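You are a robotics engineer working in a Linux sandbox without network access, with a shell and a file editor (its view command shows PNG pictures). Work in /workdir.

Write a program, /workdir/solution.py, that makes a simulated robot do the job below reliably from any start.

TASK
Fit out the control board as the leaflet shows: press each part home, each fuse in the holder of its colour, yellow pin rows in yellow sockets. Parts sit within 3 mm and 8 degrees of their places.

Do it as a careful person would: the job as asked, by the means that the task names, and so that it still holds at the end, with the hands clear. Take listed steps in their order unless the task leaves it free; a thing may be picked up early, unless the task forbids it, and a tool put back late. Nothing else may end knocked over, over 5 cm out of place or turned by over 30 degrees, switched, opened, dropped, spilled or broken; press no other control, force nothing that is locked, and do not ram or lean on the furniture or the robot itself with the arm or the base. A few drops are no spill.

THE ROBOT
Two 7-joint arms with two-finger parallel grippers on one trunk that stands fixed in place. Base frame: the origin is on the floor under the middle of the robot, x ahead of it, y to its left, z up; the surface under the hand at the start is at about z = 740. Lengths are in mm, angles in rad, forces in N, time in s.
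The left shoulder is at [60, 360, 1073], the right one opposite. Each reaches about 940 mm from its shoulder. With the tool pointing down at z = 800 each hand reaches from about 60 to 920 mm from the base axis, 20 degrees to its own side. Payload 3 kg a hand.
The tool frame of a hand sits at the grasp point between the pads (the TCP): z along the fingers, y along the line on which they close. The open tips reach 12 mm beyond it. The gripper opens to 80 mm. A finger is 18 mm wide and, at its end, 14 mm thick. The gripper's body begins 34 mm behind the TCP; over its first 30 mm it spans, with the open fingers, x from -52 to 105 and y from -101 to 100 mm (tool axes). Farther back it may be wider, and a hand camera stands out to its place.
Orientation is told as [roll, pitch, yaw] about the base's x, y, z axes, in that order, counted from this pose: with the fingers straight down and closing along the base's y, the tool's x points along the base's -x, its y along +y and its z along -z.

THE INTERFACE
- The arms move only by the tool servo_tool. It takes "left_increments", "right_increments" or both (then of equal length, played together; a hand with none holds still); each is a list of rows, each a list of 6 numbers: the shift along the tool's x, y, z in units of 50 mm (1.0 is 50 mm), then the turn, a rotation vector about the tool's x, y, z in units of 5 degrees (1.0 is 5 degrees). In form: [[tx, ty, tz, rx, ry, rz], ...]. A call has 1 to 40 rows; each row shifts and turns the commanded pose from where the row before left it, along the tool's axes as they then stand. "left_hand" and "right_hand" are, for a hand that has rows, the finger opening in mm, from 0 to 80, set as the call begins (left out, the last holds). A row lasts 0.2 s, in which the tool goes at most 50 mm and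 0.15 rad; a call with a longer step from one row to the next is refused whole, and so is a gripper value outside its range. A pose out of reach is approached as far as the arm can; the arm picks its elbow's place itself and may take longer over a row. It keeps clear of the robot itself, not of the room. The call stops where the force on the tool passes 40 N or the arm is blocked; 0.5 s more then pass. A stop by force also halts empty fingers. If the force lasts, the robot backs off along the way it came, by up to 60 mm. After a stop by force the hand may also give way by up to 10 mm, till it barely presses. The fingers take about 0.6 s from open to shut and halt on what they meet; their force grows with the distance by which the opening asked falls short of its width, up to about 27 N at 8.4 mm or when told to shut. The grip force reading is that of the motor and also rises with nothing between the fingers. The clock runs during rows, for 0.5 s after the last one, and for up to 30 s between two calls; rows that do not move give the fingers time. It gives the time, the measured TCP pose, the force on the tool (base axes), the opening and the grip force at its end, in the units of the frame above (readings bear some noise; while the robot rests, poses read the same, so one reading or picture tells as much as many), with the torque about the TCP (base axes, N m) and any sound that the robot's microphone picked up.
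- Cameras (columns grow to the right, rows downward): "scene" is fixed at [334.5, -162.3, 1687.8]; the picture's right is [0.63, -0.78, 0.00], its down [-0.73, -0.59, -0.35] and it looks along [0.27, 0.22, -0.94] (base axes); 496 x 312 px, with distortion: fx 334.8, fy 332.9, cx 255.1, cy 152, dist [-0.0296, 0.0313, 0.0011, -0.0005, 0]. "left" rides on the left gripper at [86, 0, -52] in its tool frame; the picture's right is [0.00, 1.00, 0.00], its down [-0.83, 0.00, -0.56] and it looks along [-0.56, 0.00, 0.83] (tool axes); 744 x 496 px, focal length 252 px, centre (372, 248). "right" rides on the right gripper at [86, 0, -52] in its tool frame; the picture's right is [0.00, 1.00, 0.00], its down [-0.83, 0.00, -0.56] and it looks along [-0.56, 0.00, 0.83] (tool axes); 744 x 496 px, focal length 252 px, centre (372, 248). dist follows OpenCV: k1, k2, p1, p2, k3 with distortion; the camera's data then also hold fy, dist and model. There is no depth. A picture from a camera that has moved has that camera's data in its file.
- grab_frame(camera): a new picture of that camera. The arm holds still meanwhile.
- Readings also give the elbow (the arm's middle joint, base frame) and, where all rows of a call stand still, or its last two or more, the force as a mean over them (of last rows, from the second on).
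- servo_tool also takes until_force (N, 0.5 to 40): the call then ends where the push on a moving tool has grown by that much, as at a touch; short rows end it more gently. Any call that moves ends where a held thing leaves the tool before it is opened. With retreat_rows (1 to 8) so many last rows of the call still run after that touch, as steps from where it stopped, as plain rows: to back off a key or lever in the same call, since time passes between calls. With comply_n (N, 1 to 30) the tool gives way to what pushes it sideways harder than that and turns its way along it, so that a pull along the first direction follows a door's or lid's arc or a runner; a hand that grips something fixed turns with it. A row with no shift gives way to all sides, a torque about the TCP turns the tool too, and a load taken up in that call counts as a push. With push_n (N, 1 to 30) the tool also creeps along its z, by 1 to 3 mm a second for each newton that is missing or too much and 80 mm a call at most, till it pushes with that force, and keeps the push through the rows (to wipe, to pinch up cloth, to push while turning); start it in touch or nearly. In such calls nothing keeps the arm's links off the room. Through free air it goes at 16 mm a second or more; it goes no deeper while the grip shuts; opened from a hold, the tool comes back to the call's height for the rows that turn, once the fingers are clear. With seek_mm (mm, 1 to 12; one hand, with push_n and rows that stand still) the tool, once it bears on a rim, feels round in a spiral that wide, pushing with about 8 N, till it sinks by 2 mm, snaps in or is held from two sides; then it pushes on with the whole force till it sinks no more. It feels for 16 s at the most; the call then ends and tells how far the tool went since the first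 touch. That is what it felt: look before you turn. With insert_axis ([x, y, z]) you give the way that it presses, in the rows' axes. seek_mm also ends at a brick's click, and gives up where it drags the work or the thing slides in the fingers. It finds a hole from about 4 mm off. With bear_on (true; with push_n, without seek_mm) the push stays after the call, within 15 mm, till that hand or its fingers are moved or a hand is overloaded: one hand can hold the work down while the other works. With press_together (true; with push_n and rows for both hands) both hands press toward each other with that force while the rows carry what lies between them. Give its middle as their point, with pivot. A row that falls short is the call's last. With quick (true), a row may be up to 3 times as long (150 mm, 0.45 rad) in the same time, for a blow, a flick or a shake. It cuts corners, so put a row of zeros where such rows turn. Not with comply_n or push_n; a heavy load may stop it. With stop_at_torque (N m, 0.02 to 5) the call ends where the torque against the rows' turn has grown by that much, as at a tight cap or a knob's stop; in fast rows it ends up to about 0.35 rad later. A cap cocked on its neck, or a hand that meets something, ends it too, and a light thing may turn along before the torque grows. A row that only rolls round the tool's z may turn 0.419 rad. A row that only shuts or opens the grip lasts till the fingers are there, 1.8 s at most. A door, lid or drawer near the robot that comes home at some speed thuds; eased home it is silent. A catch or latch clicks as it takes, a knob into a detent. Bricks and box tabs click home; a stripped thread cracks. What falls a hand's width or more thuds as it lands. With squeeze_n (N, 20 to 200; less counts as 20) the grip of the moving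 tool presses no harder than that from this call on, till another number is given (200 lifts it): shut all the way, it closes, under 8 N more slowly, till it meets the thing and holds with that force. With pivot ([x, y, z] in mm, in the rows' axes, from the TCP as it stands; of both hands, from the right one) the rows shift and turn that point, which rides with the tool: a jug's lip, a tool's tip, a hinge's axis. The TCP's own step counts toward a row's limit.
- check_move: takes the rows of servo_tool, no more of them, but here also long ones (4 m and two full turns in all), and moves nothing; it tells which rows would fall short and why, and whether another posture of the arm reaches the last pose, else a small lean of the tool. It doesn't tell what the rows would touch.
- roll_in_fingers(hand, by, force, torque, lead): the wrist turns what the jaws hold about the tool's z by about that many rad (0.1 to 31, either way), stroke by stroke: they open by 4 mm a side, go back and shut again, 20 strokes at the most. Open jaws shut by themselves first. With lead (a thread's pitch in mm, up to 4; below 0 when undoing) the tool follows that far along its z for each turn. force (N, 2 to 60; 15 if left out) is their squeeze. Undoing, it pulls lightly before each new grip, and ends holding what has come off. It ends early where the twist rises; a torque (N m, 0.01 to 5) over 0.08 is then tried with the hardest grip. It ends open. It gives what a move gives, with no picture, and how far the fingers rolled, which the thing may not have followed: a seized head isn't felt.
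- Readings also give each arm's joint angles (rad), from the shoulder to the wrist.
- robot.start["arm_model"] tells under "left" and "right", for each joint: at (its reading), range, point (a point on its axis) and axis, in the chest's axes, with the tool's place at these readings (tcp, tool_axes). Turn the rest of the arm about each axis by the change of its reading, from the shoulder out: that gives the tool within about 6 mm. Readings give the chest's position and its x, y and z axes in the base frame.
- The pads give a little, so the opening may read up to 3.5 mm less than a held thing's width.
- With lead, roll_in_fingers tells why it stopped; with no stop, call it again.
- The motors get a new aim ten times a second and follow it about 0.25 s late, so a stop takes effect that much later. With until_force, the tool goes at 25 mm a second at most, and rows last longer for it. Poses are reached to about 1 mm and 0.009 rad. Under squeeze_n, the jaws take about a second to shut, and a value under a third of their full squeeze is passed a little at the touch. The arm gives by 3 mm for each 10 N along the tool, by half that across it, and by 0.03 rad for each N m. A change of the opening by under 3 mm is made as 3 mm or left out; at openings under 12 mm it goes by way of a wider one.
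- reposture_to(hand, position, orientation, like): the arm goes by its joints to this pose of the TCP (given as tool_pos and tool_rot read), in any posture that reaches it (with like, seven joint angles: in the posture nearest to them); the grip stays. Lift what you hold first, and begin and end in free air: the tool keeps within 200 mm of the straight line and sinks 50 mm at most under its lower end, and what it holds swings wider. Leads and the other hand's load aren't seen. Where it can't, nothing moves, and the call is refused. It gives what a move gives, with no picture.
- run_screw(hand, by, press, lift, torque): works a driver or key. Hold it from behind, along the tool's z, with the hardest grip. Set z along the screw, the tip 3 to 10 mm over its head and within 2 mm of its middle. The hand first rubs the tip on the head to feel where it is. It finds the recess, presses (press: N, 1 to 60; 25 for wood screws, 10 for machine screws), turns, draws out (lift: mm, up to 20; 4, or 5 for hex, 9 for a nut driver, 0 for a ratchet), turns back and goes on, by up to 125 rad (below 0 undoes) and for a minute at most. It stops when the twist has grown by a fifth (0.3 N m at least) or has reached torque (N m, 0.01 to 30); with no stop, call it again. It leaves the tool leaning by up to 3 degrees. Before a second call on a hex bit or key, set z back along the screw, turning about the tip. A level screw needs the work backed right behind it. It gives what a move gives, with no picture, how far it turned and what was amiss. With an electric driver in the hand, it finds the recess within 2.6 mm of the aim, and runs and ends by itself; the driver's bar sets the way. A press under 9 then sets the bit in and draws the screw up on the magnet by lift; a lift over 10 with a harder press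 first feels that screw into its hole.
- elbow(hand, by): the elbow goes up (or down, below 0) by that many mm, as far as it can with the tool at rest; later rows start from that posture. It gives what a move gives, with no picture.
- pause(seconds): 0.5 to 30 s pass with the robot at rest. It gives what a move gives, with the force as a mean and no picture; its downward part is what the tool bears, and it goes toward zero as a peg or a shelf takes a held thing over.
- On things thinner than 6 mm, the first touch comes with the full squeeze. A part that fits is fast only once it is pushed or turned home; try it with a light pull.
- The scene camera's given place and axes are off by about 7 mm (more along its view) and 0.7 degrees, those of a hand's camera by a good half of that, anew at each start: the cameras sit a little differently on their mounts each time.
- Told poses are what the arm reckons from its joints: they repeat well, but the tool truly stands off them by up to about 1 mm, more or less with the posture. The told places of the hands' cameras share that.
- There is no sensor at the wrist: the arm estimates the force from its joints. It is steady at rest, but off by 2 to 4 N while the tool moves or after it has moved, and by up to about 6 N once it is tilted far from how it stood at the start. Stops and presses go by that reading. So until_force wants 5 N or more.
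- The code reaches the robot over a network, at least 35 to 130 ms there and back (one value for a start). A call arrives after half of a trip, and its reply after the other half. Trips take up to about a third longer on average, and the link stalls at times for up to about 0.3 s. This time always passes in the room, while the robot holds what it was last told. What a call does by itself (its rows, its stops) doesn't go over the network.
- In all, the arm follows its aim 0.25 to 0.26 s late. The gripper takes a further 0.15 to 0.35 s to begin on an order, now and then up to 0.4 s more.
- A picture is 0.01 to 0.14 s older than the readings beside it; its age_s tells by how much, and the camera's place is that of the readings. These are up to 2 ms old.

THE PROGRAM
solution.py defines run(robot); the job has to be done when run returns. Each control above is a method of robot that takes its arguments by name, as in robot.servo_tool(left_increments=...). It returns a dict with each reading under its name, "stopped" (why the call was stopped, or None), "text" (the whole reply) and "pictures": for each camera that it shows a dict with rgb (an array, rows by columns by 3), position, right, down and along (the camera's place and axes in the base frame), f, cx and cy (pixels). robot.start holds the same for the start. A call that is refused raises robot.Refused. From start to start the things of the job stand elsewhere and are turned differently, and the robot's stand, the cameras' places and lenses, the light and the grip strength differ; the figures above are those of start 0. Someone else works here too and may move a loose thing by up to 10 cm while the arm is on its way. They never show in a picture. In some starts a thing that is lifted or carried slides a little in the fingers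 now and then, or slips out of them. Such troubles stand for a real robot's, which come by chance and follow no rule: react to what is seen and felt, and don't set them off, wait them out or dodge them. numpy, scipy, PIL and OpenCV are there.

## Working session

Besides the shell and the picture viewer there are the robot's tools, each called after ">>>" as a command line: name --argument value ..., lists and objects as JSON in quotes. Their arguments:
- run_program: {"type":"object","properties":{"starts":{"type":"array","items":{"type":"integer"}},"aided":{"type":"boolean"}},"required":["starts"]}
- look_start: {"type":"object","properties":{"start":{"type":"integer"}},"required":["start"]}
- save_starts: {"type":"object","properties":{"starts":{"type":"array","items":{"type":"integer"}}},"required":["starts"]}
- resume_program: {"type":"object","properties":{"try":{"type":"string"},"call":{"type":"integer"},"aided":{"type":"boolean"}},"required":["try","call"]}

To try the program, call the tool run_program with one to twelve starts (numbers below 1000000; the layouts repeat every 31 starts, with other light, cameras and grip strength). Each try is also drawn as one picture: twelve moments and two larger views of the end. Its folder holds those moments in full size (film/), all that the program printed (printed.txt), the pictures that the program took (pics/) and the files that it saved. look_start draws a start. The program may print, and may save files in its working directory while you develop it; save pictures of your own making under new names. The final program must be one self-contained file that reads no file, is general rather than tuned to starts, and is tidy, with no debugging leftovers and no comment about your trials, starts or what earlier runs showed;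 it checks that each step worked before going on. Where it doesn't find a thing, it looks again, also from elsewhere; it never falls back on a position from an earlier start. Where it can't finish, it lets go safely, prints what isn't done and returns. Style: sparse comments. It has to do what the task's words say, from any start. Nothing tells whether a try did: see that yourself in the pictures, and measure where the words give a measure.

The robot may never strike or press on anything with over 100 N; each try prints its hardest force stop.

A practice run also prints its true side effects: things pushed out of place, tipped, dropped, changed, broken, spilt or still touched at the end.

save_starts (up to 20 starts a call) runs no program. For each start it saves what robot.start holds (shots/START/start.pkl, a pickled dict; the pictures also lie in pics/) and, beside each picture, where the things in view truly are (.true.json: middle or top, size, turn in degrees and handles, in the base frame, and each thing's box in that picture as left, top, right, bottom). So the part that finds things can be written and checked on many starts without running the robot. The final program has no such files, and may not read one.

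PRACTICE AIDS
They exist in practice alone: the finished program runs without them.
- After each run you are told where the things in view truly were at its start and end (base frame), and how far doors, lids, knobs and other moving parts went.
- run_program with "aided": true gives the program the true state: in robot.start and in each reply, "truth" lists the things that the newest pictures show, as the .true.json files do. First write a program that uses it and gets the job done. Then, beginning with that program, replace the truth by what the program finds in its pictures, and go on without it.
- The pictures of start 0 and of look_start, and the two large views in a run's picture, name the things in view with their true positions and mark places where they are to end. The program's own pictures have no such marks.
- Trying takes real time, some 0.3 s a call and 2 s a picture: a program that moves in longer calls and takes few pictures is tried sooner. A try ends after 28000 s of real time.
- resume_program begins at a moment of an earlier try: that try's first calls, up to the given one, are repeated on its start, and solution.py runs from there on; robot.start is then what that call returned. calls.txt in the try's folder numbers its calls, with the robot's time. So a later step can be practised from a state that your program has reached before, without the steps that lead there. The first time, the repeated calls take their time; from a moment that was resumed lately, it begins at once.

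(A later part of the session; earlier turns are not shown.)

```bash
cd /workdir && cat src/65_parts.py src/70_finder.py
```

```text
# ---------------------------------------------------------------- finding the parts

PLAN_X, PLAN_Y = np.arange(-440, 440, 1.5), np.arange(-330, 240, 1.5)


def floor_under(points):
    """Height of the table or the kit board under points, in the board's frame."""
    return np.where((abs(points[..., 0]) < 270) & (abs(points[..., 1]) < 110), KIT_TOP, TABLE_TOP)


HUES = {"red": (-25, 12), "green": (95, 165), "blue": (205, 243), "purple": (243, 300)}
TELLTALES = {"driver": "blue", "blue fuse": "blue", "red fuse": "red", "display": "red", "radio": "purple",
             "plug": "green", "relay": "any"}


def hues_of(image):
    hue, saturation, light = np.moveaxis(cv2.cvtColor(image, cv2.COLOR_RGB2HSV), 2, 0)
    strong = (saturation > 0.27) & (saturation * light > 12)
    return {name: strong & ((hue - low) % 360 < high - low) for name, (low, high) in HUES.items()}


def telltales(view, board, known):
    """Maps of a picture, by hue, and for anything off-colour or sharp-edged; known things are left out."""
    def over(z, x, y, middle=0):
        return (abs(view.ground(board @ shift(0, middle, z))) < (x, y)).all(2)

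    image, tray = blurred(view.image, 0.9), over(0, 98, 74) | over(KIT_TOP, 98, 74)
    wood = over(KIT_TOP, 267, 107)
    lines = (over(KIT_TOP, 273, 113) | over(TABLE_TOP, 273, 113)) & ~wood | over(KIT_TOP, 34, 8, -95)
    plain = ~(view.covered(known, 4) | lines | tray)
    light = np.log(image + 25)
    edges = np.hypot(cv2.Sobel(light, -1, 1, 0), cv2.Sobel(light, -1, 0, 1)).max(2)
    edges = cv2.morphologyEx(np.clip(edges * 2 - 0.7, 0, 1) * plain, cv2.MORPH_CLOSE, np.ones((7, 7)))
    colour = np.clip(strangeness(image, np.where(plain, wood, 0.5)) / (5 + 0.08 * image.mean(2)) - 0.5, 0, 1)
    layers = dict(hues_of(image), any=np.maximum(edges * 0.7, colour))
    blank = np.where(view.covered(view.things, 5), np.nan, ~(view.covered(known[len(NESTS):], 4) | tray))
    return {name: (layer * blank).astype(np.float32) for name, layer in layers.items()}


def evidence(views, board, known):
    """The telltale maps of many views merged into plans of the bench, and the plans' grid."""
    plan = lattice(np.eye(4), PLAN_X, PLAN_Y)
    plan[..., 2] = floor_under(plan) + 6
    points, totals, weights = apply(board, plan), dict.fromkeys([*HUES, "any"], 0), 0.1
    for view in views:
        flat = {name: view.sample(points, layer) for name, layer in telltales(view, board, known).items()}
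        weight = (200 / norm(points - view.pose[:3, 3], axis=2)) ** 5 * np.isfinite(flat["any"])
        totals, weights = {name: totals[name] + np.nan_to_num(flat[name]) * weight for name in flat}, weights + weight
    return {name: (total / weights).astype(np.float32) for name, total in totals.items()}, plan


def thickest(signs, plan, start, radius):
    """Climbs from a spot to the middle of the evidence round it; gives that and the area of evidence there."""
    for _ in range(8):
        weight = signs * (norm(plan[..., :2] - start[:2], axis=2) < radius)
        start = (np.tensordot(weight, plan, 2) + 1e-3 * start) / (weight.sum() + 1e-3)
    return start, weight.sum() * (plan[0, 1, 0] - plan[0, 0, 0]) ** 2


class Kind:
    """A sort of part, with the ways in which it can lie on a flat top."""

    def __init__(self, name):
        self.name, self.shape = name, Shape(PARTS[name])
        self.boxes = Boxes.around(self.shape)
        self.twins = [np.eye(4), turn(z=180)] if "fuse" in name else [np.eye(4)]
        low, high = self.shape.low, self.shape.high
        self.weight = np.average((low + high) / 2, 0, (high - low).prod(1))
        self.pins, self.top = -low[:, 2].min(), high[:, 2].max()
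        self.hue, self.outline = TELLTALES[name], Shape(merged(PARTS[name]))
        planes, downs = ConvexHull(self.shape.verts).equations, []
        for plane in planes:
            down = plane[:3]
            foot = self.weight - down * (down @ self.weight + plane[3])
            fresh = all(apply(twin, down) @ other < 0.995 for other in downs for twin in self.twins)
            if fresh and (planes @ np.r_[foot, 1]).max() < 0.3:
                downs.append(down)
        self.rests = [align(down, (0, 0, -1)) for down in downs]

    @cached_property
    def grasps(self):
        return face_grasps(self.shape, 0) + face_grasps(self.shape, 1)

    def lying(self, turned, at, floor):
        pose = shift(*at) @ turned @ shift(*-self.shape.centre)
        return shift(z=floor - apply(pose, self.shape.verts)[:, 2].min()) @ pose

    def differ(self, a, b):
        centre = shift(*self.shape.centre)
        return min((apart(a @ twin @ centre, b @ centre) for twin in self.twins), key=lambda d: d[1])

    def alike(self, a, b, degrees=10):
        return norm(apply(a - b, self.shape.centre)) < degrees / 3 and any(
            ((a @ twin)[:3, :3] * b[:3, :3]).sum() > 1 + 2 * np.cos(np.radians(degrees)) for twin in self.twins)


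KINDS = {name: Kind(name) for name in PARTS}


class Part:
    """A part as last seen; its pose is in the base frame, or in the tool's while it is held."""

    def __init__(self, kind, pose, gain=0.0):
        self.kind, self.pose, self.gain, self.tries = kind, pose, gain, 0

    @property
    def middle(self):
        return apply(self.pose, self.kind.shape.centre)


def settled(part, board):
    """The part laid exactly on the table or the kit board, if it was seen to lie about so."""
    kind, up = part.kind, part.pose[2, :3]
    floor = board[2, 3] + floor_under(apply(inv(board) @ part.pose, kind.weight))
    rest = max(((rest @ twin)[2, :3] for rest in kind.rests for twin in kind.twins), key=lambda rest: rest @ up)
    pose = kind.lying(frame(part.pose[:3, :3]) @ align(rest, up), part.middle, floor)
    mm, degrees = kind.differ(pose, part.pose)
    flat = mm < 2.5 and degrees < 8 and kind.boxes.at(pose).gap(FLOORS.at(board)) > -1
    return Part(kind, pose, part.gain) if flat else part


def held_still(kind, pose, degrees, mm):
    """A prior on a pose, its spreads given in the base's axes about the part's middle."""
    link = carry(shift(*kind.shape.centre) @ frame(pose[:3, :3].T))
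    return pose, link.T @ stiffness(degrees, mm) @ link


def part_patches(kind, views, things, points, step, border=2):
    patches = [Patch(view, kind.shape, points, border, step, 3 if step == 1 else 2, things + view.things, plain=1,
                     strict=0.3 if step == 1 else 1) for view in views]
    return [patch for patch in patches if not patch.empty]


def bare_misfit(patches):
    return max(sum(patch.compare(None, False)[0] for patch in patches), 1)


def recognise(guesses, views, things, oddness):
    """Fits guesses (kind, prior) to views of a spot, ever finer; gives the best as parts, the best first.

    oddness tells for a kind and its poses by how many mm these float or sink into the bench."""
    best = [(0, kind, prior[0], prior) for kind, prior in guesses]
    for step, count, slack, rounds, keep in ((2, 2, 0.7, 10, 5), (1, 3, 0.4, 10, 3)):
        fitted, window = [], np.concatenate([apply(pose, kind.outline.verts) for _, kind, pose, _ in best])
        for kind in dict.fromkeys(guess[1] for guess in best):
            patches = part_patches(kind, views[:count], things, window, step, 5)
            fits = [(*fit(patches, pose, prior, slack, rounds)[:2], prior) for _, sort, pose, prior in best if sort is kind]
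            bare, odd = bare_misfit(patches), oddness(kind, np.array([pose for pose, _, _ in fits]))
            odd = np.maximum(odd - 2 * slack - 0.5, 0) * 0.03
            fitted += [(1 - cost / bare - fine, kind, pose, prior) for (pose, cost, prior), fine in zip(fits, odd)]
        best = []
        for gain, kind, pose, prior in sorted(fitted, key=lambda guess: -guess[0]):
            if len(best) < keep and not any(sort is kind and kind.alike(pose, other) for _, sort, other, _ in best):
                best.append((gain, kind, pose, prior))
    return [Part(kind, pose, gain) for gain, kind, pose, _ in best]


def refine(part, views, things, prior, slack=0.4, steps=(2, 1)):
    """The part as some views show it, starting from the pose of the prior."""
    pose = prior[0]
    for step in steps:
        patches = part_patches(part.kind, views, things, apply(pose, part.kind.shape.verts), step, 4 + 4 * step)
        pose = fit(patches, pose, prior, slack)[0]
    return Part(part.kind, pose, 1 - fit(patches, pose, (pose, stiffness(0.01, 0.01)), slack, 3)[1] / bare_misfit(patches))


def right_way_round(part, views, things):
    """The part or its half turn, whichever the views favour, and by what share of the misfit."""
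    kind = part.kind
    patches = part_patches(kind, views, things, apply(part.pose, kind.shape.verts), 1, 6)
    poses = part.pose, part.pose @ turn(z=180)
    costs = [fit(patches, pose, held_still(kind, pose, 1, 0.4), 0.3, 5)[1] for pose in poses]
    return Part(kind, poses[np.argmin(costs)], part.gain), abs(costs[0] - costs[1]) / max(min(costs), 1)


def crispness(part, views, things):
    """By what share the misfit grows, at the least, when the part is drawn 2 mm aside."""
    patches = part_patches(part.kind, views, things, apply(part.pose, part.kind.shape.verts), 1, 8)
    here, *aside = (sum(patch.compare(shift(*move) @ part.pose, False)[0] for patch in patches)
                    for move in ((0, 0), (2, 0), (-2, 0), (0, 2), (0, -2)))
    return min(aside) / max(here, 1) - 1


def plain_to_see(part, views, things):
    return part.gain > 0.2 and part.kind.hue != "any" or part.gain > 0.02 and crispness(part, views, things) > 0.08


def all_turns(count):
    """Orientations spread evenly."""
    k = np.arange(count) + 0.5
    near, far = np.sqrt(k / count), np.sqrt(1 - k / count)
    a, b = 2 * np.pi * k / np.sqrt(2), 2 * np.pi * k / 1.533751168755204
    turns = Rotation.from_quat(np.c_[near * np.sin(a), near * np.cos(a), far * np.sin(b), far * np.cos(b)])
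    return np.array([frame(rot) for rot in turns.as_matrix()])


def grain(dx, dy):
    """Edges as two channels that do not tell light-to-dark from dark-to-light; strong ones count alike."""
    return np.stack([dx * dx - dy * dy, 2 * dx * dy], -1) / (dx * dx + dy * dy + 1)[..., None]


def flat_signs(view, kind, grid, wooden, things):
    """For a view laid flat: how well each spot suits a part's own hue, brass and greys, and its edges."""
    image = blurred(view.image, 0.9)
    image[view.covered(things, 1)] = np.nan
    flat = view.sample(grid, image)
    seen = cv2.erode(np.isfinite(flat[..., 0]).astype(np.float32), np.ones((3, 3)))
    flat = np.nan_to_num(flat) + 1
    hues, warmth = hues_of(flat), (flat @ WARM) / (flat @ GREY + 25) / (WOOD @ WARM)
    coloured = np.any(list(hues.values()), 0)
    light = np.log(flat + 20) * 2.2
    edges = grain(cv2.Sobel(light, -1, 1, 0), cv2.Sobel(light, -1, 0, 1)).mean(2)
    own = 1.6 * hues.get(kind.hue, coloured) - 0.6
    brass = (1 - wooden) * (np.clip(warmth * 2 - 0.6, 0, 1) - 0.3) - 0.5 * coloured
    greys = wooden * (np.clip(1.6 - warmth * 2, 0, 1) - 0.6) - 0.7 * coloured
    return (np.dstack([own, brass, greys, 3 * blurred(edges, 1)]) * seen[..., None]).astype(np.float32)


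def flat_models(kind, poses, eye, at, half):
    """What flat_signs would like to see of a part at each of many poses, 1 mm to the pixel."""
    shape, size = kind.outline, 2 * half + 1
    sheets = np.zeros((len(poses), size, size), np.uint8)
    rays = poses[:, None, :3, 3] + shape.verts @ poses[:, :3, :3].transpose(0, 2, 1) - eye
    corners = (eye + rays * (at[2] - eye[2]) / rays[..., 2:] - at)[..., :2] + half
    tints, labels = np.unique(shape.tints, return_inverse=True)
    for sheet, uv, seen in zip(sheets, np.round(corners * 16).astype(np.int32), inv(poses)[:, :3] @ np.r_[eye, 1]):
        for k in shape.order(seen):
            cv2.fillConvexPoly(sheet, uv[shape.faces[k]], int(labels[k]) + 1, cv2.LINE_8, 4)
    sheets = sheets.reshape(-1, size)
    paints = COLOURS[tints // 6].astype(np.float32)
    own = np.any(list(hues_of(paints[None]).values()), 0)[0]
    brass = ~own & (paints @ WARM > 30)
    sorts = np.r_[np.zeros((1, 3)), np.c_[own, brass, ~own & ~brass]].astype(np.float32)
    shades = blurred(np.r_[np.zeros((1, 4)), np.c_[sorts[1:, 0] + 1, paints.mean(1) / 100, np.cos(tints), np.sin(tints)]].astype(np.float32)[sheets], 0.6)
    edges = grain(*(cv2.Sobel(shades, -1, *order) for order in ((1, 0), (0, 1)))).mean(2)
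    return np.dstack([sorts[sheets], edges]).reshape(len(poses), -1)


def shortlist(kind, views, things, board, at, reach=14, keep=20):
    """The poses near a spot, lying flat or leaning, that correlate best with two views; each with a prior."""
    spot, half = apply(inv(board), at), int(kind.shape.radius * 1.15) + 2
    floors = np.unique(floor_under(spot + np.array(list(product((-20, 20), (-20, 20), (0,)))))) + board[2, 3]
    at = np.r_[at[:2], floors.mean() + 8]
    flat = [kind.lying(turn(z=yaw) @ rest, at, floor) for floor in floors for rest in kind.rests for yaw in range(0, 360, 10)]
    leaning = all_turns(1000)
    leaning = [kind.lying(turned, at, min(floors[0] + 2, at[2] - 4)) for turned in leaning]
    poses, steps, score = np.array(flat + leaning), np.arange(-half - reach, half + reach + 1.0), 0
    grid = lattice(shift(*at), steps, steps)
    for view in views[:2]:
        eye = view.pose[:3, 3]
        under = apply(inv(board), eye + (grid - eye) * (board[2, 3] + KIT_TOP - eye[2]) / (at[2] - eye[2]))
        signs = flat_signs(view, kind, grid, floor_under(under) > TABLE_TOP, things + view.things)
        windows = np.lib.stride_tricks.sliding_window_view(signs, (2 * half + 1, 2 * half + 1, 5))
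        match = (flat_models(kind, poses, eye, at, half) @ windows.reshape((2 * reach + 1) ** 2, -1).T)
        match = match.reshape(len(poses), 2 * reach + 1, -1)
        match[len(flat):] = 0.97 * maximum_filter(match[len(flat):], (1, 3, 3))
        score = score + match
    score, guesses = score.reshape(len(poses), -1), []
    for k in np.argsort(-score.max(1))[:300]:
        pose = shift(*np.array(divmod(score[k].argmax(), 2 * reach + 1))[::-1] - reach) @ poses[k]
        lies, same = k < len(flat), [prior[0] for lay, prior in guesses if lay == (k < len(flat))]
        if len(same) < keep // 2 and not any(kind.alike(pose, other, 22) for other in same):
            guesses.append((lies, held_still(kind, pose, *(((0.7, 0.7, 15), (4, 4, 0.25)) if lies else (15, 4)))))
    return [(kind, prior) for _, prior in guesses]


def best_views(views, at):
    """The views that show a spot, the nearest first."""
    def shows(view):
        u, v = view.project(at).astype(int)
        return view.sees(at, 28) and not view.covered(view.things, 14)[v, u]

    return sorted(filter(shows, views), key=lambda view: norm(view.pose[:3, 3] - at))


def kit_piece(board, at):
    """The bit of the kit board near a spot."""
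    x, y, _ = apply(inv(board), at)
    (x0, x1), (y0, y1) = np.clip((x - 65, x + 65), -270, 270), np.clip((y - 65, y + 65), -110, 110)
    if x0 == x1 or y0 == y1:
        return []
    return [(Shape([block((x0 + x1) / 2, (y0 + y1) / 2, x1 - x0, y1 - y0, TABLE_TOP, KIT_TOP - 0.3, "wood")]), board)]


def find_leaflet(signs):
    """The foot of the leaflet in the board's frame: the longest line in a plan of evidence that has clear table before it."""
    best, step = (0, None), PLAN_X[1] - PLAN_X[0]
    for yaw in np.arange(-20, 20.1, 0.5):
        along = lattice(turn(z=yaw), PLAN_X, np.arange(60, 260, step))
        cells = ((along[..., :2] - (PLAN_X[0], PLAN_Y[0])) / step).astype(np.float32)
        turned = cv2.remap(signs, cells[..., 0], cells[..., 1], cv2.INTER_LINEAR)
        line = cv2.blur(turned[6:] - turned[:-6], (int(420 / step), 3), borderType=cv2.BORDER_CONSTANT)
        _, top, _, (u, v) = cv2.minMaxLoc(line)
        if top > best[0]:
            best = top, shift(*along[v + 6, u, :2], TABLE_TOP) @ turn(z=yaw) @ shift(y=2)
    return best[1] if best[0] > 0.3 else None


def find_heaps(signs):
    """Where the plan shows things much larger than a part, and the room to leave them, in the board's frame."""
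    solid = cv2.morphologyEx((signs > 0.4).astype(np.uint8), cv2.MORPH_OPEN, np.ones((9, 9)))
    _, labels, stats, _ = cv2.connectedComponentsWithStats(solid)
    cut = (stats[:, 0] == 0) | (stats[:, 0] + stats[:, 2] == len(PLAN_X))
    large, spans = np.flatnonzero(stats[:, 4] > np.where(cut, 80, 1800))[1:], []
    for u, v, wide, deep, _ in stats[large]:
        x0, x1 = PLAN_X[u] - 250 * (u == 0), PLAN_X[u + wide - 1] + 250 * (u + wide == len(PLAN_X))
        y0, y1 = PLAN_Y[v], PLAN_Y[v + deep - 1]
        spans += [(x0 + 10, x1 - 10, y0, y1, TABLE_TOP, TABLE_TOP + 30)]
        spans += [(x0 + 60, x1 - 60, y0 - 20, y1 + 20, TABLE_TOP, TABLE_TOP + 140)] * int(x1 - x0 > 150)
    return cv2.dilate(np.isin(labels, large).astype(np.uint8), np.ones((17, 17))) > 0, spans


def peaks(signs, plan, least, radius=13):
    """Spots where the evidence is thickest, the strongest first."""
    signs, spots = blurred(signs, 4), []
    while signs.max() > least and len(spots) < 12:
        v, u = np.unravel_index(signs.argmax(), signs.shape)
        spots.append(plan[v, u])
        cv2.circle(signs, (int(u), int(v)), radius, 0, -1)
    return spots


class Finder(Bench):
    """Finds the loose parts and how they lie."""

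    def missing(self):
        """The kinds of which not all parts are accounted for."""
        known = [part.kind.name for part in self.loose + list(self.seated.values()) + [h.held for h in self.hands] if part]
        wanted = [name for name, _, _ in SEATS]
        return [kind for name, kind in KINDS.items() if known.count(name) < wanted.count(name)]

    def chart(self, views):
        """Plans of what is not yet explained; notes the leaflet and large things on the way."""
        signs, plan = evidence(views, self.board, self.things())
        foot = find_leaflet(signs["any"]) if self.foot is None else inv(self.board) @ self.foot
        paper = np.zeros(plan.shape[:2], bool)
        if foot is not None:
            self.foot, across = self.board @ foot, apply(inv(foot), plan)
            paper = (across[..., 1] > -8) & (abs(across[..., 0]) < 215 + across[..., 1])
        heaps, spans = find_heaps(signs["any"] * ~paper)
        if self.clutter is None:
            self.clutter = [Boxes.spanning(span).at(self.board) for span in spans]
        self.set_board(self.board)
        return {hue: layer * ~(paper | heaps) for hue, layer in signs.items()}, plan

    def close_views(self, at):
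        """Two near views of a spot, from different sides."""
        views = []
        for hand in sorted(self.hands, key=lambda hand: hand.side * (self.board[1, 3] - at[1])):
            self.clear_away(hand.other, at)
            if hand.width < 70 and not hand.held:
                hand.grip(80)
            views += filter(None, [self.glance(hand, at, 105, yaw, 26) for yaw in (-45, 45)])
            if len(views) > 1:
                break
        return views

    def oddness(self, kind, poses):
        boxes = kind.boxes.at(poses)
        return np.maximum(-boxes.gap(FLOORS.at(self.board)), boxes.gap(self.scenery()))

    def identify(self, kinds, views, at):
        """The part of one of these kinds that some views show at a spot, if any."""
        things = self.things()
        guesses = [guess for kind in kinds for guess in shortlist(kind, views, things, self.board, at)]
        things += kit_piece(self.board, at)
        part = right_way_round(recognise(guesses, views, things, self.oddness)[0], views, things)[0]
        return settled(part, self.board) if plain_to_see(part, views[:2], things) else None

    def search(self, views):
        """Looks closely at whatever the views hint at, coloured things first, till all parts are found."""
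        tried = []
        for hues, least in ((list(HUES), 0.1), (list(HUES), 0.06), (["any"], 0.25), (["any"], 0.13)):
            if not self.missing():
                break
            signs, plan = self.chart(views)
            self.unknown = [apply(self.board, spot) for spot in peaks(signs["any"], plan, 0.45)]
            spots = [(hue, apply(self.board, thickest(signs[hue], plan, spot, 17)[0]))
                     for hue in hues for spot in peaks(signs[hue], plan, least, 22 if hue == "any" else 13)]
            for hue, at in sorted(spots, key=lambda spot: spot[1][1] * (len(hues) > 1)):
                kinds = [kind for kind in self.missing() if hue in (kind.hue, "any")]
                near = [part.middle for part in self.loose if hue in (part.kind.hue, "any")]
                near += [place for sort, place in tried if sort == hue]
                if kinds and all(norm((at - place)[:2]) > 12 for place in near):
                    tried.append((hue, at))
                    close = self.close_views(at)
                    views = views + close
                    part = self.identify(kinds, best_views(close, at) + best_views(views[:-len(close) or None], at), at)
                    if part:
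                        self.loose.append(part)
                        self.unknown = [place for place in self.unknown if norm((place - part.middle)[:2]) > 22]
        self.unknown = []

    def survey(self):
        self.search([view for hand in self.hands[::-1] for view in self.sweep(hand)])

    def look_for(self, kind, at):
        """Finds a part again: where it should be, then round there, then all over the bench."""
        at = np.r_[at[:2], self.board[2, 3] + floor_under(apply(inv(self.board), at)) + 6]
        views = self.close_views(at)
        part = self.identify([kind], best_views(views, at), at) if best_views(views, at) else None
        if part:
            self.loose.append(part)
            return
        hand = self.hands[int(at[1] < self.board[1, 3])]
        self.clear_away(hand.other, at)
        self.search(views + [view for view in (self.glance(hand, at, 210, yaw, 12) for yaw in (-40, 40)) if view])
        if kind in self.missing():
            self.survey()
```

```bash
cd /workdir && cat src/75_routes.py src/80_handling.py src/85_seating.py src/90_job.py
```

```text
# ---------------------------------------------------------------- planning a part's way to its seat

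HANDOVER, DETOUR = 2.0, 40.0


class Planner(Finder):
    """Chooses grasps, and places for the hands to meet."""

    def within_reach(self, hand, grasps, obstacles):
        if not len(grasps):
            return grasps
        first, number = grasps.bearings()
        return grasps.dearer(self.postures(hand, grasps.pose[first], obstacles)[1][number])

    def at_seat(self, hand, grasps, k, both_ways=False):
        """Those of some grasps, in the part's frame, with which a hand can put the part into a seat."""
        obstacles, found = self.scenery(), grasps[:0]
        for twin in KINDS[SEATS[k][0]].twins:
            seat = self.seat(k) @ twin
            roomy = with_room(grasps.moved(seat), obstacles, both_ways)
            found += self.within_reach(hand, roomy.dearer(6 * (1 + roomy.pose[:, 2, 2])), obstacles).moved(inv(seat))
        return found

    def routes(self, part, k, ends):
        """Ways to pick a part up, as (cost, hand, grasp); the cost counts in what follows."""
        obstacles, ways = self.scenery(part), []
        roomy = with_room(part.kind.grasps.moved(part.pose), obstacles)
        for hand in self.hands:
            picks = self.within_reach(hand, roomy, obstacles).moved(inv(part.pose))
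            if not len(picks):
                continue
            ways.append((picks.cost.min() + DETOUR, hand, picks[picks.cost.argmin()]))
            direct = self.at_seat(hand, picks, k)
            if len(direct):
                same = abs(picks.pose - direct.pose[direct.cost.argmin()]).max((1, 2)).argmin()
                ways.append((direct.cost.min(), hand, picks[same]))
            ways += [(cost + HANDOVER, hand, picks[i]) for cost, i, _ in couples(picks, ends[hand.other], 2)]
        if all(cost > DETOUR + 8 for cost, _, _ in ways):
            roomy = with_room(rough_grasps(part.kind, part.pose), obstacles)
            for hand in self.hands:
                picks = self.within_reach(hand, roomy, obstacles).moved(inv(part.pose))
                ways += [(picks.cost[n] + DETOUR + 4, hand, picks[n]) for n in np.argsort(picks.cost)[:1]]
        return sorted(ways, key=lambda way: way[0])

    def meetings(self, hand, links, costs):
        """Places for both hands, the best first, with the other tool at one of some poses in this tool's frame.

        Each is the pose's number, this tool's pose and the two postures."""
        spots = [(x, y, TABLE + z) for x, y in ((440, 0), (500, 0), (470, 70), (470, -70)) for z in (70, 120, 180, 240)]
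        turns = [turn(z=yaw) @ turn(x=tip) @ turn(y=roll)
                 for yaw, tip, roll in product((-35, 0, 35), (-25, 0, 25), range(0, 360, 30))]
        places = np.array([shift(*spot) @ turned for spot in spots for turned in turns])
        tools = np.concatenate([places @ align((0, 0, 1) - link[:3, 2], (0, -hand.side, 0)) for link in links])
        number = np.repeat(np.arange(len(links)), len(places))
        others, scenery = tools @ np.array(links)[number], self.scenery()
        rise = np.maximum(tools[:, 2, 2], others[:, 2, 2])
        cost = np.array(costs)[number] + (tools[:, 2, 3] - TABLE) / 80 + np.maximum(rise, -0.2)
        hint = cost + np.random.default_rng(0).random(len(cost)) * 3
        keep = np.flatnonzero(rise < 0.3)
        keep = keep[np.argsort(hint[keep])[:900]]
        keep = keep[(PALM.at(tools[keep]) + PALM.at(others[keep])).gap(scenery) > 25][:120]
        if not len(keep):
            return []
        mine, effort = self.postures(hand, tools[keep], scenery)
        its, more = self.postures(hand.other, others[keep], scenery)
        arms = hand.chain.links(mine), hand.other.chain.links(its)
        room = np.minimum((arms[0] + PALM.at(tools[keep])).gap(arms[1]), arms[0].gap(PALM.at(others[keep])))
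        total = np.where(room > 20, cost[keep] + effort + more, np.inf)
        return [(number[keep[n]], tools[keep[n]], mine[n], its[n]) for n in np.argsort(total)[:4] if total[n] < np.inf]


# ---------------------------------------------------------------- handling a part

def held_patches(part, views, pose, things, step, lead=None):
    points = apply(pose, part.kind.shape.verts)
    patches = [Patch(view, part.kind.shape, points, 2 + 4 * step, step, 3, things + view.things, strict=0.2, lead=lead)
               for view in views]
    return [patch for patch in patches if not patch.empty]


def refit_held(hand, view, start, degrees, mm, depth, things=(), steps=(2, 1)):
    """A held part as the hand's own camera shows it; it may have slid so far between the pads, or along the line of sight."""
    part = hand.held
    middle = shift(*part.middle)
    sight = unit(part.middle - hand.mount[:3, 3])
    spring = stiffness((0.7, degrees, 0.7), (mm, 0.3, mm))
    spring[3:, 3:] += np.outer(sight, sight) / depth ** 2
    link = carry(inv(part.pose) @ middle)
    pose = view.tool @ start
    for step in steps:
        patches = held_patches(part, [view], pose, list(things), step)
        pose = fit(patches, pose, (view.tool @ part.pose, link.T @ spring @ link))[0]
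    return Part(part.kind, inv(view.tool) @ pose, min((patch.gain(pose) for patch in patches), default=0))


class Handler(Planner):
    """Picks parts up, measures how they sit in the fingers, passes them on and puts them down."""

    def take(self, hand, part, grasp, target):
        """Notes that the fingers have shut on a part, for which they were aimed at a target."""
        off = (inv(hand.pose) @ target)[:3, 3] * (1, 0, 1)
        hand.held, hand.span = Part(part.kind, shift(*off) @ inv(grasp.pose), part.gain), hand.width + 1

    def pick(self, hand, part, grasp):
        kind, opening = part.kind, grasp.width + 2 * grasp.play
        self.clear_away(hand.other, part.middle)
        hand.grip(opening)
        self.travel(hand, part.pose @ grasp.pose @ shift(z=-STANDOFF))
        view, things = hand.look(), self.things(part) + kit_piece(self.board, part.middle)
        seen = refine(part, [view], things, held_still(kind, part.pose, (1, 1, 4), (2.5, 2.5, 0.3)), 0)
        trace("hover", seen.middle - part.middle, part.gain, seen.gain, views=[view], things=[(kind.shape, seen.pose)])
        self.loose.remove(part)
        if not plain_to_see(seen, [view], things) or kind.differ(seen.pose, part.pose)[0] > 4:
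            raise Lost(kind, part.middle)
        target = seen.pose @ grasp.pose
        deeper = 2.5 * (finger_boxes(grasp.width).at(target).gap(FLOORS.at(self.board)) < 2)
        hand.move(target @ shift(z=6 - STANDOFF))
        there = hand.touch(target @ shift(z=deeper), 2.5 + deeper) < 2.5 + deeper
        trace("down", dg(log(inv(target) @ hand.pose)), deeper, hand.force)
        if there:
            hand.grip(0)
        trace("grip", hand.width, grasp.width)
        if not there or hand.width < min(grasp.width / 2, 7):
            hand.grip(opening)
            hand.move(target @ shift(z=-STANDOFF))
            raise Lost(kind, part.middle)
        self.take(hand, part, grasp, target)
        hand.move(shift(z=45) @ hand.pose)

    def free_spot(self):
        """A clear place on the table before the kit board."""
        spots = apply(self.board, list(product(range(-200, 201, 40), (-180, -215), (TABLE_TOP,))))
        crowd = [sum(max(90 - norm((spot - part.middle)[:2]), 0) for part in self.loose) for spot in spots]
        return spots[np.argmin(np.array(crowd) + norm(spots[:, :2] - (470, 0), axis=1) / 10)]

    def gauge(self, hand, slid=False):
        """Measures a held part against the bare table; tells whether it is plain how it sits."""
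        part, spot, poses = hand.held, self.free_spot(), []
        for yaw, tilt in product(range(0, 360, 30), (0, 20, 35)):
            turned = turn(z=yaw) @ DOWN @ turn(y=-tilt)
            sight = apply(turned, part.middle - hand.mount[:3, 3])
            poses.append(shift(*spot + sight * 70 / sight[2]) @ turned @ shift(*-part.middle))
        self.clear_away(hand.other, spot)
        self.choose(hand, poses)
        view = hand.look()
        seen = refit_held(hand, view, part.pose, 3, 3, 3 if slid else 0.8)
        if slid or seen.gain < 0.25 or max(np.divide(part.kind.differ(seen.pose, part.pose), (2, 5))) > 1:
            middle = shift(*part.middle)
            starts = [middle @ shift(x, 0, z) @ turn(y=tilt) @ inv(middle) @ part.pose
                      for x, z in ((0, 0), (2, 3), (-2, -3)) for tilt in (0, -15, 15)]
            tried = [refit_held(hand, view, start, 15, 5, 3, steps=(3, 2)) for start in starts]
            best = max(tried, key=lambda guess: guess.gain)
            loose = refit_held(hand, view, best.pose, 15, 5, 3, steps=(1,))
            trace("loose", loose.gain, seen.gain)
            seen = loose if loose.gain > seen.gain + 0.02 else seen
        trace("gauge", hand.name, (seen.pose - part.pose)[:3, 3], dg(log(seen.pose @ inv(part.pose)))[:3], seen.gain,
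              views=[view], things=[(part.kind.shape, view.tool @ seen.pose)])
        hand.held = seen
        return seen.gain > 0.12

    def meet(self, giver, takes, costs):
        """Brings the hands together for one of some grasps; gives that and two views of the part by the taker."""
        taker, links = giver.other, giver.held.pose @ takes.pose
        for n, tool, mine, its in self.meetings(giver, links, costs):
            try:
                idle = taker.body(taker.pose) + taker.chain.links(taker.joints)[0]
                if (giver.body(tool) + giver.chain.links(mine)[0]).gap(idle, 80) < 80:
                    self.park(taker)
                self.travel(giver, tool, mine)
                taker.grip(takes.width[n] + 2 * takes.play[n])
                near = giver.pose @ links[n] @ shift(z=-STANDOFF)
                asides = np.array([near @ shift(0, y, z) for y, z in ((40, -20), (-40, -20), (0, -40))])
                q, found = taker.chain.solve(asides, np.tile(its, (3, 1)))
                best = np.argmax(found * self.room(taker, q, self.surroundings(taker)).clip(0, 22) - taker.chain.strain(q))
                self.travel(taker, asides[best], q[best])
                views = [taker.look()]
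                taker.move(near @ shift(z=-12))
                taker.move(near)
                return takes[n], views + [taker.look()]
            except NoWay as why:
                trace("no meeting", why)
        raise NoWay("the hands find no place to meet")

    def pass_over(self, giver, ends):
        """Hands the part to the other hand, in one of the given grasps."""
        taker, part, giving = giver.other, giver.held, Grasps.of(giver)
        pairs = couples(giving, ends)
        if not pairs:
            raise NoWay("the other hand cannot take the part")
        takes, plays = ends[[j for _, _, j in pairs]], np.array([2.5, 3.5, 5.0])
        holder = (PALM + finger_boxes(giver.width)).at(giving.pose[0])
        takes.play = plays[np.argmax([np.minimum(takes.fingers(play).gap(holder), 0.6 * play) for play in plays], 0)]
        grasp, views = self.meet(giver, takes, [cost for cost, _, _ in pairs])
        tool = giver.pose
        for step in (3, 2, 1):
            pair = [(shape, tool @ lead) for shape, lead in fingers(giver.width)]
            patches = held_patches(part, views, tool @ part.pose, pair, step, part.pose)
            tool = fit(patches, tool, (giver.pose, stiffness(0.7, 1.5)))[0]
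        target = tool @ part.pose @ grasp.pose
        trace("spot", dg(log(inv(giver.pose) @ tool)), [round(p.gain(tool), 2) for p in patches], "grasp", grasp.pose[:3, 3],
              grasp.pose[:3, 2], grasp.width, grasp.play, pairs[0][0], views=views, things=[(part.kind.shape, tool @ part.pose)] + pair)
        if apart(tool, giver.pose)[0] > 4.5:
            raise Trouble("the part is not where the hands should meet")
        taker.move(target @ shift(z=8 - STANDOFF))
        there = taker.touch(target, 2) < 2
        if there:
            taker.grip(0)
        trace("taken", dg(log(inv(target) @ taker.pose)), taker.width, taker.force, giver.force)
        if not there or not -3.5 < taker.width - grasp.width < 1.5:
            taker.grip(grasp.width + 2 * grasp.play)
            taker.move(target @ shift(z=-STANDOFF - 10))
            raise Trouble("the other hand got no hold of the part")
        self.take(taker, part, grasp, target)
        giver.release(2.5)
        giver.move(giver.pose @ shift(z=-STANDOFF - 15))

    def put_down(self, hand):
        """Lays the held part on the free table, and looks how it lies."""
        part, kind, spot = hand.held, hand.held.kind, self.free_spot()
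        rests = [kind.lying(turn(z=yaw) @ rest @ twin, spot, spot[2])
                 for rest in kind.rests for twin in kind.twins for yaw in range(0, 360, 30)]
        tools = np.array(rests) @ inv(part.pose)
        drop = np.maximum(0.3 - finger_boxes(hand.span, hand.span + 8).at(tools).gap(FLOORS.at(self.board)), 0)
        tools[:, 2, 3] += drop
        costs = drop + 5 * (1 + tools[:, 2, 2]) + 0.4 * np.array([apply(rest, kind.weight)[2] - spot[2] for rest in rests])
        costs[(PALM.at(tools).gap(self.scenery()) < 6) | (tools[:, 2, 2] > -0.6)] = np.inf
        self.clear_away(hand.other, spot)
        n = self.choose(hand, shift(z=35) @ tools, costs)
        if n is None:
            raise NoWay("there is no way to put the part down")
        hand.touch(shift(z=-4) @ tools[n], 12)
        trace("laid", (hand.pose - tools[n])[:3, 3], drop[n])
        hand.release(4)
        hand.move(hand.pose @ shift(z=-STANDOFF - 10))
        self.look_for(kind, spot)


# ---------------------------------------------------------------- seating a part

FILLED = [Shape(prisms + PARTS[name]) for name, prisms, _ in SEATS]
PUSH = 30.0


class Fitter(Handler):
    """Presses parts home and checks them."""

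    def marks(self):
        return [(FILLED[k] if k in self.seated else shape, lead) for k, (shape, lead) in enumerate(MARKS)]

    def sight_board(self, view):
        """The board as this view has it; if it has been pushed, the parts that lie on the kit have gone along."""
        board, _, gain = fit_board(view, self.board, self.marks(), doubt=((0.1, 0.1, 1), (3, 3, 0.7)))
        trace("board", dg(log(inv(self.board) @ board)), round(gain, 2))
        step = log(inv(self.board) @ board) * (0, 0, 1, 1, 1, 0)
        moved = self.board @ exp(step * (0.7 if norm(step[3:]) > 1 else 0.3))
        for part in self.loose:
            if floor_under(apply(inv(self.board), part.middle)) == KIT_TOP:
                part.pose = moved @ inv(self.board) @ part.pose
        self.set_board(moved)
        return board

    def hover(self, hand, k):
        """Holds the part over its seat; gives the seat's pose, or None if the part has slid on the way."""
        part, twins = hand.held, hand.held.kind.twins
        self.park(hand.other)
        tools = np.array([self.seat(k) @ twin @ inv(part.pose) for twin in twins])
        n = self.choose(hand, shift(z=35) @ tools, np.where(PALM.at(tools).gap(self.scenery()) > 4, 0, np.inf))
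        if n is None:
            raise NoWay("the part cannot be brought to its seat")
        view = hand.look()
        seen = refit_held(hand, view, part.pose, 1, 2, 0.1)
        trace("check", (seen.pose - part.pose)[:3, 3], dg(log(seen.pose @ inv(part.pose)))[:3], seen.gain,
              views=[view], things=[(part.kind.shape, view.tool @ seen.pose)])
        view.things.append((part.kind.shape, view.tool @ seen.pose))
        seat = self.sight_board(view) @ MARKS[k][1]
        trace("seat", views=[view], things=[(MARKS[k][0], seat)], at=seat[:3, 3])
        if norm((seen.pose - part.pose)[:3, 3]) < 0.9:
            return seat @ twins[n]

    def insert(self, hand, k):
        seat = self.hover(hand, k)
        if seat is None:
            self.gauge(hand, slid=True)
            seat = self.hover(hand, k)
        if seat is None:
            raise Trouble("the part does not stay put in the fingers")
        part = hand.held
        pins, sight = part.kind.pins, apply(inv(part.pose), hand.mount[:3, 3])
        ahead = unit(sight[:2])
        aside = np.array([-ahead[1], ahead[0]])

        def where():
            return (inv(seat) @ hand.pose @ part.pose)[:3, 3]

        for a, b in ((0, 0), (0.8, 0), (-0.8, 0), (0, 0.7), (0, -0.7), (1.5, 0), (-1.5, 0)):
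            aim = seat @ shift(*a * ahead + b * aside)
            for height in (7, 2, 4, 2, 4, 2):
                hand.move(aim @ shift(z=pins + height) @ inv(part.pose))
                if height == 2 and norm(where()[:2] - a * ahead - b * aside) < 0.4:
                    break
            before = where()
            hand.touch(aim @ shift(z=-0.5) @ inv(part.pose), pins + 2)
            touched = where()
            snapped = hand.push(PUSH, max(touched[2], 0))
            trace("push", (a, b), before, touched, where(), hand.force, hand.heard, hand.width)
            if snapped or where()[2] < pins - 1.5:
                break
        else:
            hand.move(shift(z=30) @ hand.pose)
            raise Trouble("the part does not go in")
        grasp = Grasps.of(hand).moved(hand.pose @ part.pose)
        plays = np.array([2, 3, 4])
        hand.release(plays[np.argmax([min(grasp.fingers(play).gap(self.scenery())[0] + 1, play) for play in plays])])
        hand.move(hand.pose @ shift(z=-STANDOFF))
        self.seated[k] = part
        view = hand.look()
        seat = self.sight_board(view) @ MARKS[k][1]
        patches = lambda pose, step: held_patches(part, [view], pose, [(MARKS[k][0], seat)] + [t for t in self.things() if norm(t[1][:3, 3] - seat[:3, 3]) > 8], step)
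        pose = seat
        for step in (2, 1):
            pose = fit(patches(pose, step), pose, (seat, stiffness((3, 3, 0.5), (0.2, 0.2, 3))))[0]
        trace("seated", dg(log(inv(seat) @ pose)), patches(pose, 1)[0].gain(pose), views=[view], things=[(part.kind.shape, seat)])


# ---------------------------------------------------------------- the job

class Job(Fitter):
    def fetch(self, k, ends):
        """Picks up the easiest of the parts for a seat; gives the hand and whether the grasp is fit for more than carrying."""
        kind = KINDS[SEATS[k][0]]
        if not any(part.kind is kind for part in self.loose):
            self.survey()
        ways = [(cost + 10 * part.tries, hand, part, grasp) for part in self.loose if part.kind is kind
                for cost, hand, grasp in self.routes(part, k, ends)[:1]]
        if not ways:
            raise NoWay(f"there is no {kind.name} to be had")
        cost, hand, part, grasp = min(ways, key=lambda way: way[0])
        trace("route", k, kind.name, cost, hand.name, part.middle.round(), np.degrees(np.arccos(part.pose[2, 2].clip(-1, 1))))
        part.tries += 1
        self.pick(hand, part, grasp)
        return hand, cost - 10 * part.tries + 10 < DETOUR

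    def deliver(self, hand, k, ends):
        if not len(self.at_seat(hand, Grasps.of(hand), k)):
            self.pass_over(hand, ends[hand.other])
            hand = hand.other
            if not self.gauge(hand):
                raise NoWay("it is not plain how the part is held")
        self.insert(hand, k)

    def fit_out(self, k):
        kind = KINDS[SEATS[k][0]]
        ends = {hand: self.at_seat(hand, kind.grasps, k, True) for hand in self.hands}
        for _ in range(4):
            try:
                holders = [hand for hand in self.hands if hand.held]
                hand, sound = (holders[0], False) if holders else self.fetch(k, ends)
                if sound and self.gauge(hand):
                    self.deliver(hand, k, ends)
                    return
                self.put_down(hand)
            except Lost as lost:
                trace("LOST", lost)
                self.look_for(lost.kind, lost.at)
            except Trouble as why:
                trace("TROUBLE", why)
```

```bash
cd /workdir && cat dev/rec.py dev/x8.py strip.py; sed -n 1,60p dev/common.py; python3 strip.py 022
```

```text
import pickle, time, os, sys
np.set_printoptions(precision=2, suppress=True, linewidth=170, legacy='1.25')
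NAME={'stepper driver':'driver','radio module':'radio','display module':'display','red blade fuse':'red fuse','blue blade fuse':'blue fuse','heater relay':'relay','terminal plug':'plug'}
def dg(v):return np.r_[np.degrees(v[:3]),v[3:6]]


class Recorder:
    def __init__(s, robot):
        s.r = robot; s.start = robot.start; s.Refused = robot.Refused; s.n = 0; s.truth = robot.start.get('truth'); s.last = robot.start

    def __getattr__(s, name):
        if name.startswith('__'): raise AttributeError(name)
        def f(**k):
            s.n += 1
            r = getattr(s.r, name)(**k)
            s.truth = r.get('truth') or s.truth; s.last = r
            return r
        return f


def checkpoint(b, name):
    class P(pickle.Pickler):
        def persistent_id(s, o):
            if isinstance(o, Recorder): return 'R'
            if isinstance(o, Kind): return 'K' + o.name
            if isinstance(o, type) and globals().get(o.__name__) is o and o.__module__ == Kind.__module__: return 'G' + o.__name__
    with open(name + '.pkl', 'wb') as f: P(f, 2).dump([(type(o), o.__dict__) for o in [b]][0] if 0 else b)


def restore(R, path):
    class U(pickle.Unpickler):
        def persistent_load(s, i): return R if i == 'R' else KINDS[i[1:]] if i[0] == 'K' else globals()[i[1:]]
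    b = U(open(path, 'rb')).load()
    b.hands[0].readings.update(R.start)
    return b


def picture(views, things, name, at, size=70, sc=4):
    out = []
    for v in views:
        u = v.project(at).astype(int); lo = u - size
        im = np.pad(v.image, ((300, 300), (300, 300), (0, 0)))[lo[1] + 300:lo[1] + 300 + 2 * size, lo[0] + 300:lo[0] + 300 + 2 * size]
        if im.shape[:2] != (2 * size,) * 2: continue
        im = cv2.resize(np.clip(255 * (np.maximum(im, 0) / 255) ** .8, 0, 255).astype('u1')[..., ::-1], None, fx=sc, fy=sc, interpolation=cv2.INTER_CUBIC)
        for shape, pose in things:
            uv = (v.project(apply(pose, shape.verts)) - lo) * sc - .5; eye = apply(inv(pose), v.pose[:3, 3])
            lab = np.zeros(im.shape[:2], np.uint16)
            for k in shape.order(eye): cv2.fillConvexPoly(lab, uv[shape.faces[k]].round().astype('i4'), int(k) + 1)
            e = np.zeros(lab.shape, bool); e[1:] |= lab[1:] != lab[:-1]; e[:, 1:] |= lab[:, 1:] != lab[:, :-1]
            im[e] = im[e] * .45 + np.array([140, 0, 140])
        out.append(im)
    if out: cv2.imwrite(name + '.png', np.hstack(out))


TRACE = {'n': 0, 'R': None, 'pics': True}


def trace(tag, *a, views=None, things=(), at=None):
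    R = TRACE['R']; n = R.n if R else 0
    print(n, tag, *[round(float(x), 2) if isinstance(x, (float, np.floating)) else x for x in a], flush=True)
    if views and TRACE['pics']:
        at = apply(things[0][1], things[0][0].centre) if at is None else at
        picture(views, things, f'p{n:04d}_{tag}', at, 60, 3)
        with open(f'v{n:04d}_{tag}.pkl', 'wb') as f:
            pickle.dump([dict(im=v.image.astype('f2'), pose=v.pose, f=v.focal, blur=v.blur, things=[p for _, p in v.things]) for v in views] + [[p for _, p in things]], f) if TRACE.get('dump') else 0
        if not TRACE.get('dump'): os.remove(f'v{n:04d}_{tag}.pkl')


def resume(robot, path, n):
    R = TRACE['R'] = Recorder(robot); R.n = n
    return R, restore(R, path)
def report(R,b,k):
    P=b.seated.get(k);c=apply(b.seat(k),KINDS[SEATS[k][0]].shape.centre)
    print('==',k,SEATS[k][0],[(np.round(t['centre']-c,1).tolist(),t['yaw'],t['tilt']) for t in R.truth if t['name'] in NAME and norm(t['centre']-c)<12],'t',R.last.get('t'),flush=True)
def run(robot):
    R,b=resume(robot,'/workdir/runs/017_start17/ck140.pkl',140);b.__class__=Job;TRACE['dump']=1
    for p in b.loose:p.tries=0
    for k in range(12):
        t0=time.time();b.fit_out(k);report(R,b,k);checkpoint(b,f'ck{R.n}');print('ck',R.n,round(time.time()-t0))
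        if k not in b.seated:break
import sys,glob,cv2,numpy as np
run=glob.glob(f'/workdir/runs/{sys.argv[1]}*')[0];lo,hi=(int(x) for x in sys.argv[2:4]) if len(sys.argv)>3 else (0,9999);tags=sys.argv[4].split(',') if len(sys.argv)>4 else None
ims=[]
for f in sorted(glob.glob(run+'/p[0-9]*.png')):
    n=f.split('/')[-1]
    if lo<=int(n[1:5])<=hi and (not tags or n[6:-4] in tags):
        im=cv2.imread(f);cv2.putText(im,n[1:-4],(4,16),0,.55,(0,255,255),1);ims.append(im)
rows=[[]]
for im in ims:
    if sum(i.shape[1] for i in rows[-1])+im.shape[1]>1450:rows.append([])
    rows[-1].append(im)
rows=[np.hstack([np.pad(i,((0,max(len(j) for j in r)-len(i)),(0,0),(0,0))) for i in r]) for r in rows];w=max(r.shape[1] for r in rows)
cv2.imwrite('/workdir/v/a.png',np.vstack([np.pad(r,((0,2),(0,w-r.shape[1]),(0,0))) for r in rows]))
import pickle,time,sys,glob,os,re
from multiprocessing import Pool
for _f in sorted(glob.glob('/workdir/src/*.py')):exec(compile(open(_f).read(),_f,'exec'))
np.set_printoptions(precision=2,suppress=True,linewidth=170)
def dg(v):return np.r_[np.degrees(v[:3]),v[3:6]]
def show(ps,pose,sc=3):
    out=[]
    for p in ps:
        if p.empty:continue
        p.compare(pose)
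        if p.area<3:continue
        im=p.image;m=p.miss.reshape(im.shape)
        out.append(cv2.resize(np.clip(np.vstack([im,im-m,128+2*m]),0,255).astype('u1')[...,::-1],None,fx=sc,fy=sc,interpolation=cv2.INTER_CUBIC))
    return hcat(out)
def hcat(out):
    h=max(o.shape[0] for o in out)
    return np.hstack([np.pad(o,((0,h-len(o)),(0,2),(0,0))) for o in out])
def vcat(out):
    h=max(o.shape[1] for o in out)
    return np.vstack([np.pad(o,((0,2),(0,h-o.shape[1]),(0,0))) for o in out])
NAME={'stepper driver':'driver','radio module':'radio','display module':'display','red blade fuse':'red fuse','blue blade fuse':'blue fuse','heater relay':'relay','terminal plug':'plug'}
MODELS='/workdir/src/15_models.py'
def literals(text,a,b):
    i,j=text.index(a),text.index(b)
    return [m for m in re.finditer(r'(?<![\w.])\d+\.\d+',text) if i<=m.start()<j and m.group() not in('2.54','6.35','8.89','16.51')]
def tune(a,b,cost,refit,rounds=5,h=.3,skip=()):
    """tunes the float literals of the models file between the texts a and b"""
    global _one
    text=open(MODELS).read();ms=[m for k,m in enumerate(literals(text,a,b)) if k not in skip];x=np.array([float(m.group()) for m in ms]);x0=x.copy()
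    def made(x):
        t=text
        for m,v in list(zip(ms,x))[::-1]:t=t[:m.start()]+(repr(round(float(v),2)) if v>=0 else '(%r)'%round(float(v),2))+t[m.end():]
        return t
    def _one(k):
        c=[]
        for e in(-h,h):
            y=x.copy();y[k]+=e;exec(made(y),globals());c.append(cost())
        cur=c[0]+c[1]-2*c0
        return np.clip((c[0]-c[1])/2/cur*h,-.6,.6) if cur>0 else .4*np.sign(c[0]-c[1])*(abs(c[0]-c[1])>1e-3*c0)
    for it in range(rounds):
        exec(made(x),globals());refit();c0=cost();print(round(c0),end=' ',flush=True)
        with Pool(2) as pool:x=x+.7*np.array(pool.map(_one,range(len(x))))
    exec(made(x),globals());refit();open(MODELS,'w').write(made(x));print(round(cost()),[(a,round(float(b),2)) for a,b in zip(x0.tolist(),x) if abs(a-b)>.08])
exec(open('/workdir/dev/rec.py').read())
import json
def ck(run,name):
    class R:start={}
    return restore(R,f'/workdir/runs/{run}/{name}.pkl')
def shot(run,n,b,width):
    f=glob.glob(f'/workdir/runs/{run}/pics/{n:03d}_*.png')[0];d=json.load(open(f[:-3]+'json'));h=b.hands['right' in f]
    d['rgb']=cv2.imread(f)[...,::-1];h.readings[h.name+'_gripper_width']=width
    return h.look(d)
```

View /workdir/v/a.png

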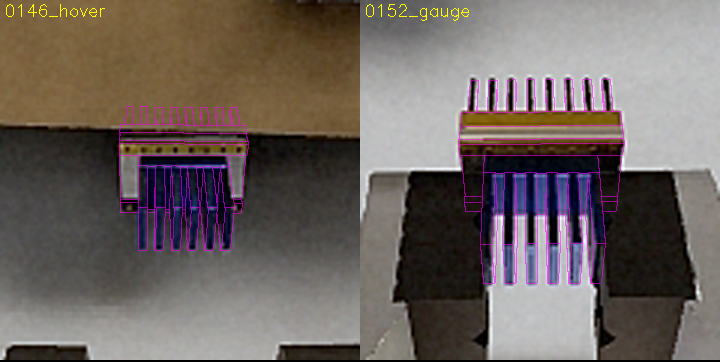

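```bash
cd /workdir && ls runs/022_start17 runs/022_start17/pics runs/022_start17/film; head -c 1500 runs/022_start17/calls.txt | head -5
```

```text
runs/022_start17:
calls.txt
film
film.png
p0146_hover.png
p0152_gauge.png
pics
printed.txt
solution.py
v0146_hover.pkl
v0152_gauge.pkl

runs/022_start17/film:
00_50s.png
01_61s.png
02_72s.png
03_89s.png
04_105s.png
05_122s.png
06_140s.png
07_164s.png
08_183s.png
09_238s.png
10_265s.png
11_296s.png

runs/022_start17/pics:
170_right.json
170_right.png
177_left.json
177_left.png
184_left.json
184_left.png
188_left.json
188_left.png
192_left.json
192_left.png
194_left.json
194_left.png
196_left.json
196_left.png
201_right.json
201_right.png
204_right.json
204_right.png
1 2.9 s reposture_to
2 4.1 s servo_tool
3 6.3 s reposture_to
4 6.4 s grab_frame
5 7.5 s servo_tool
```

```bash
cd /workdir && python3 -c "
import cv2,numpy as np
r='runs/022_start17/'
a=[cv2.imread(r+'pics/%s.png'%n) for n in ('188_left','192_left','194_left','196_left')]
cv2.imwrite('v/a.png',np.vstack([np.hstack(a[:2]),np.hstack(a[2:])]))
"
```

```text
(no output)
```

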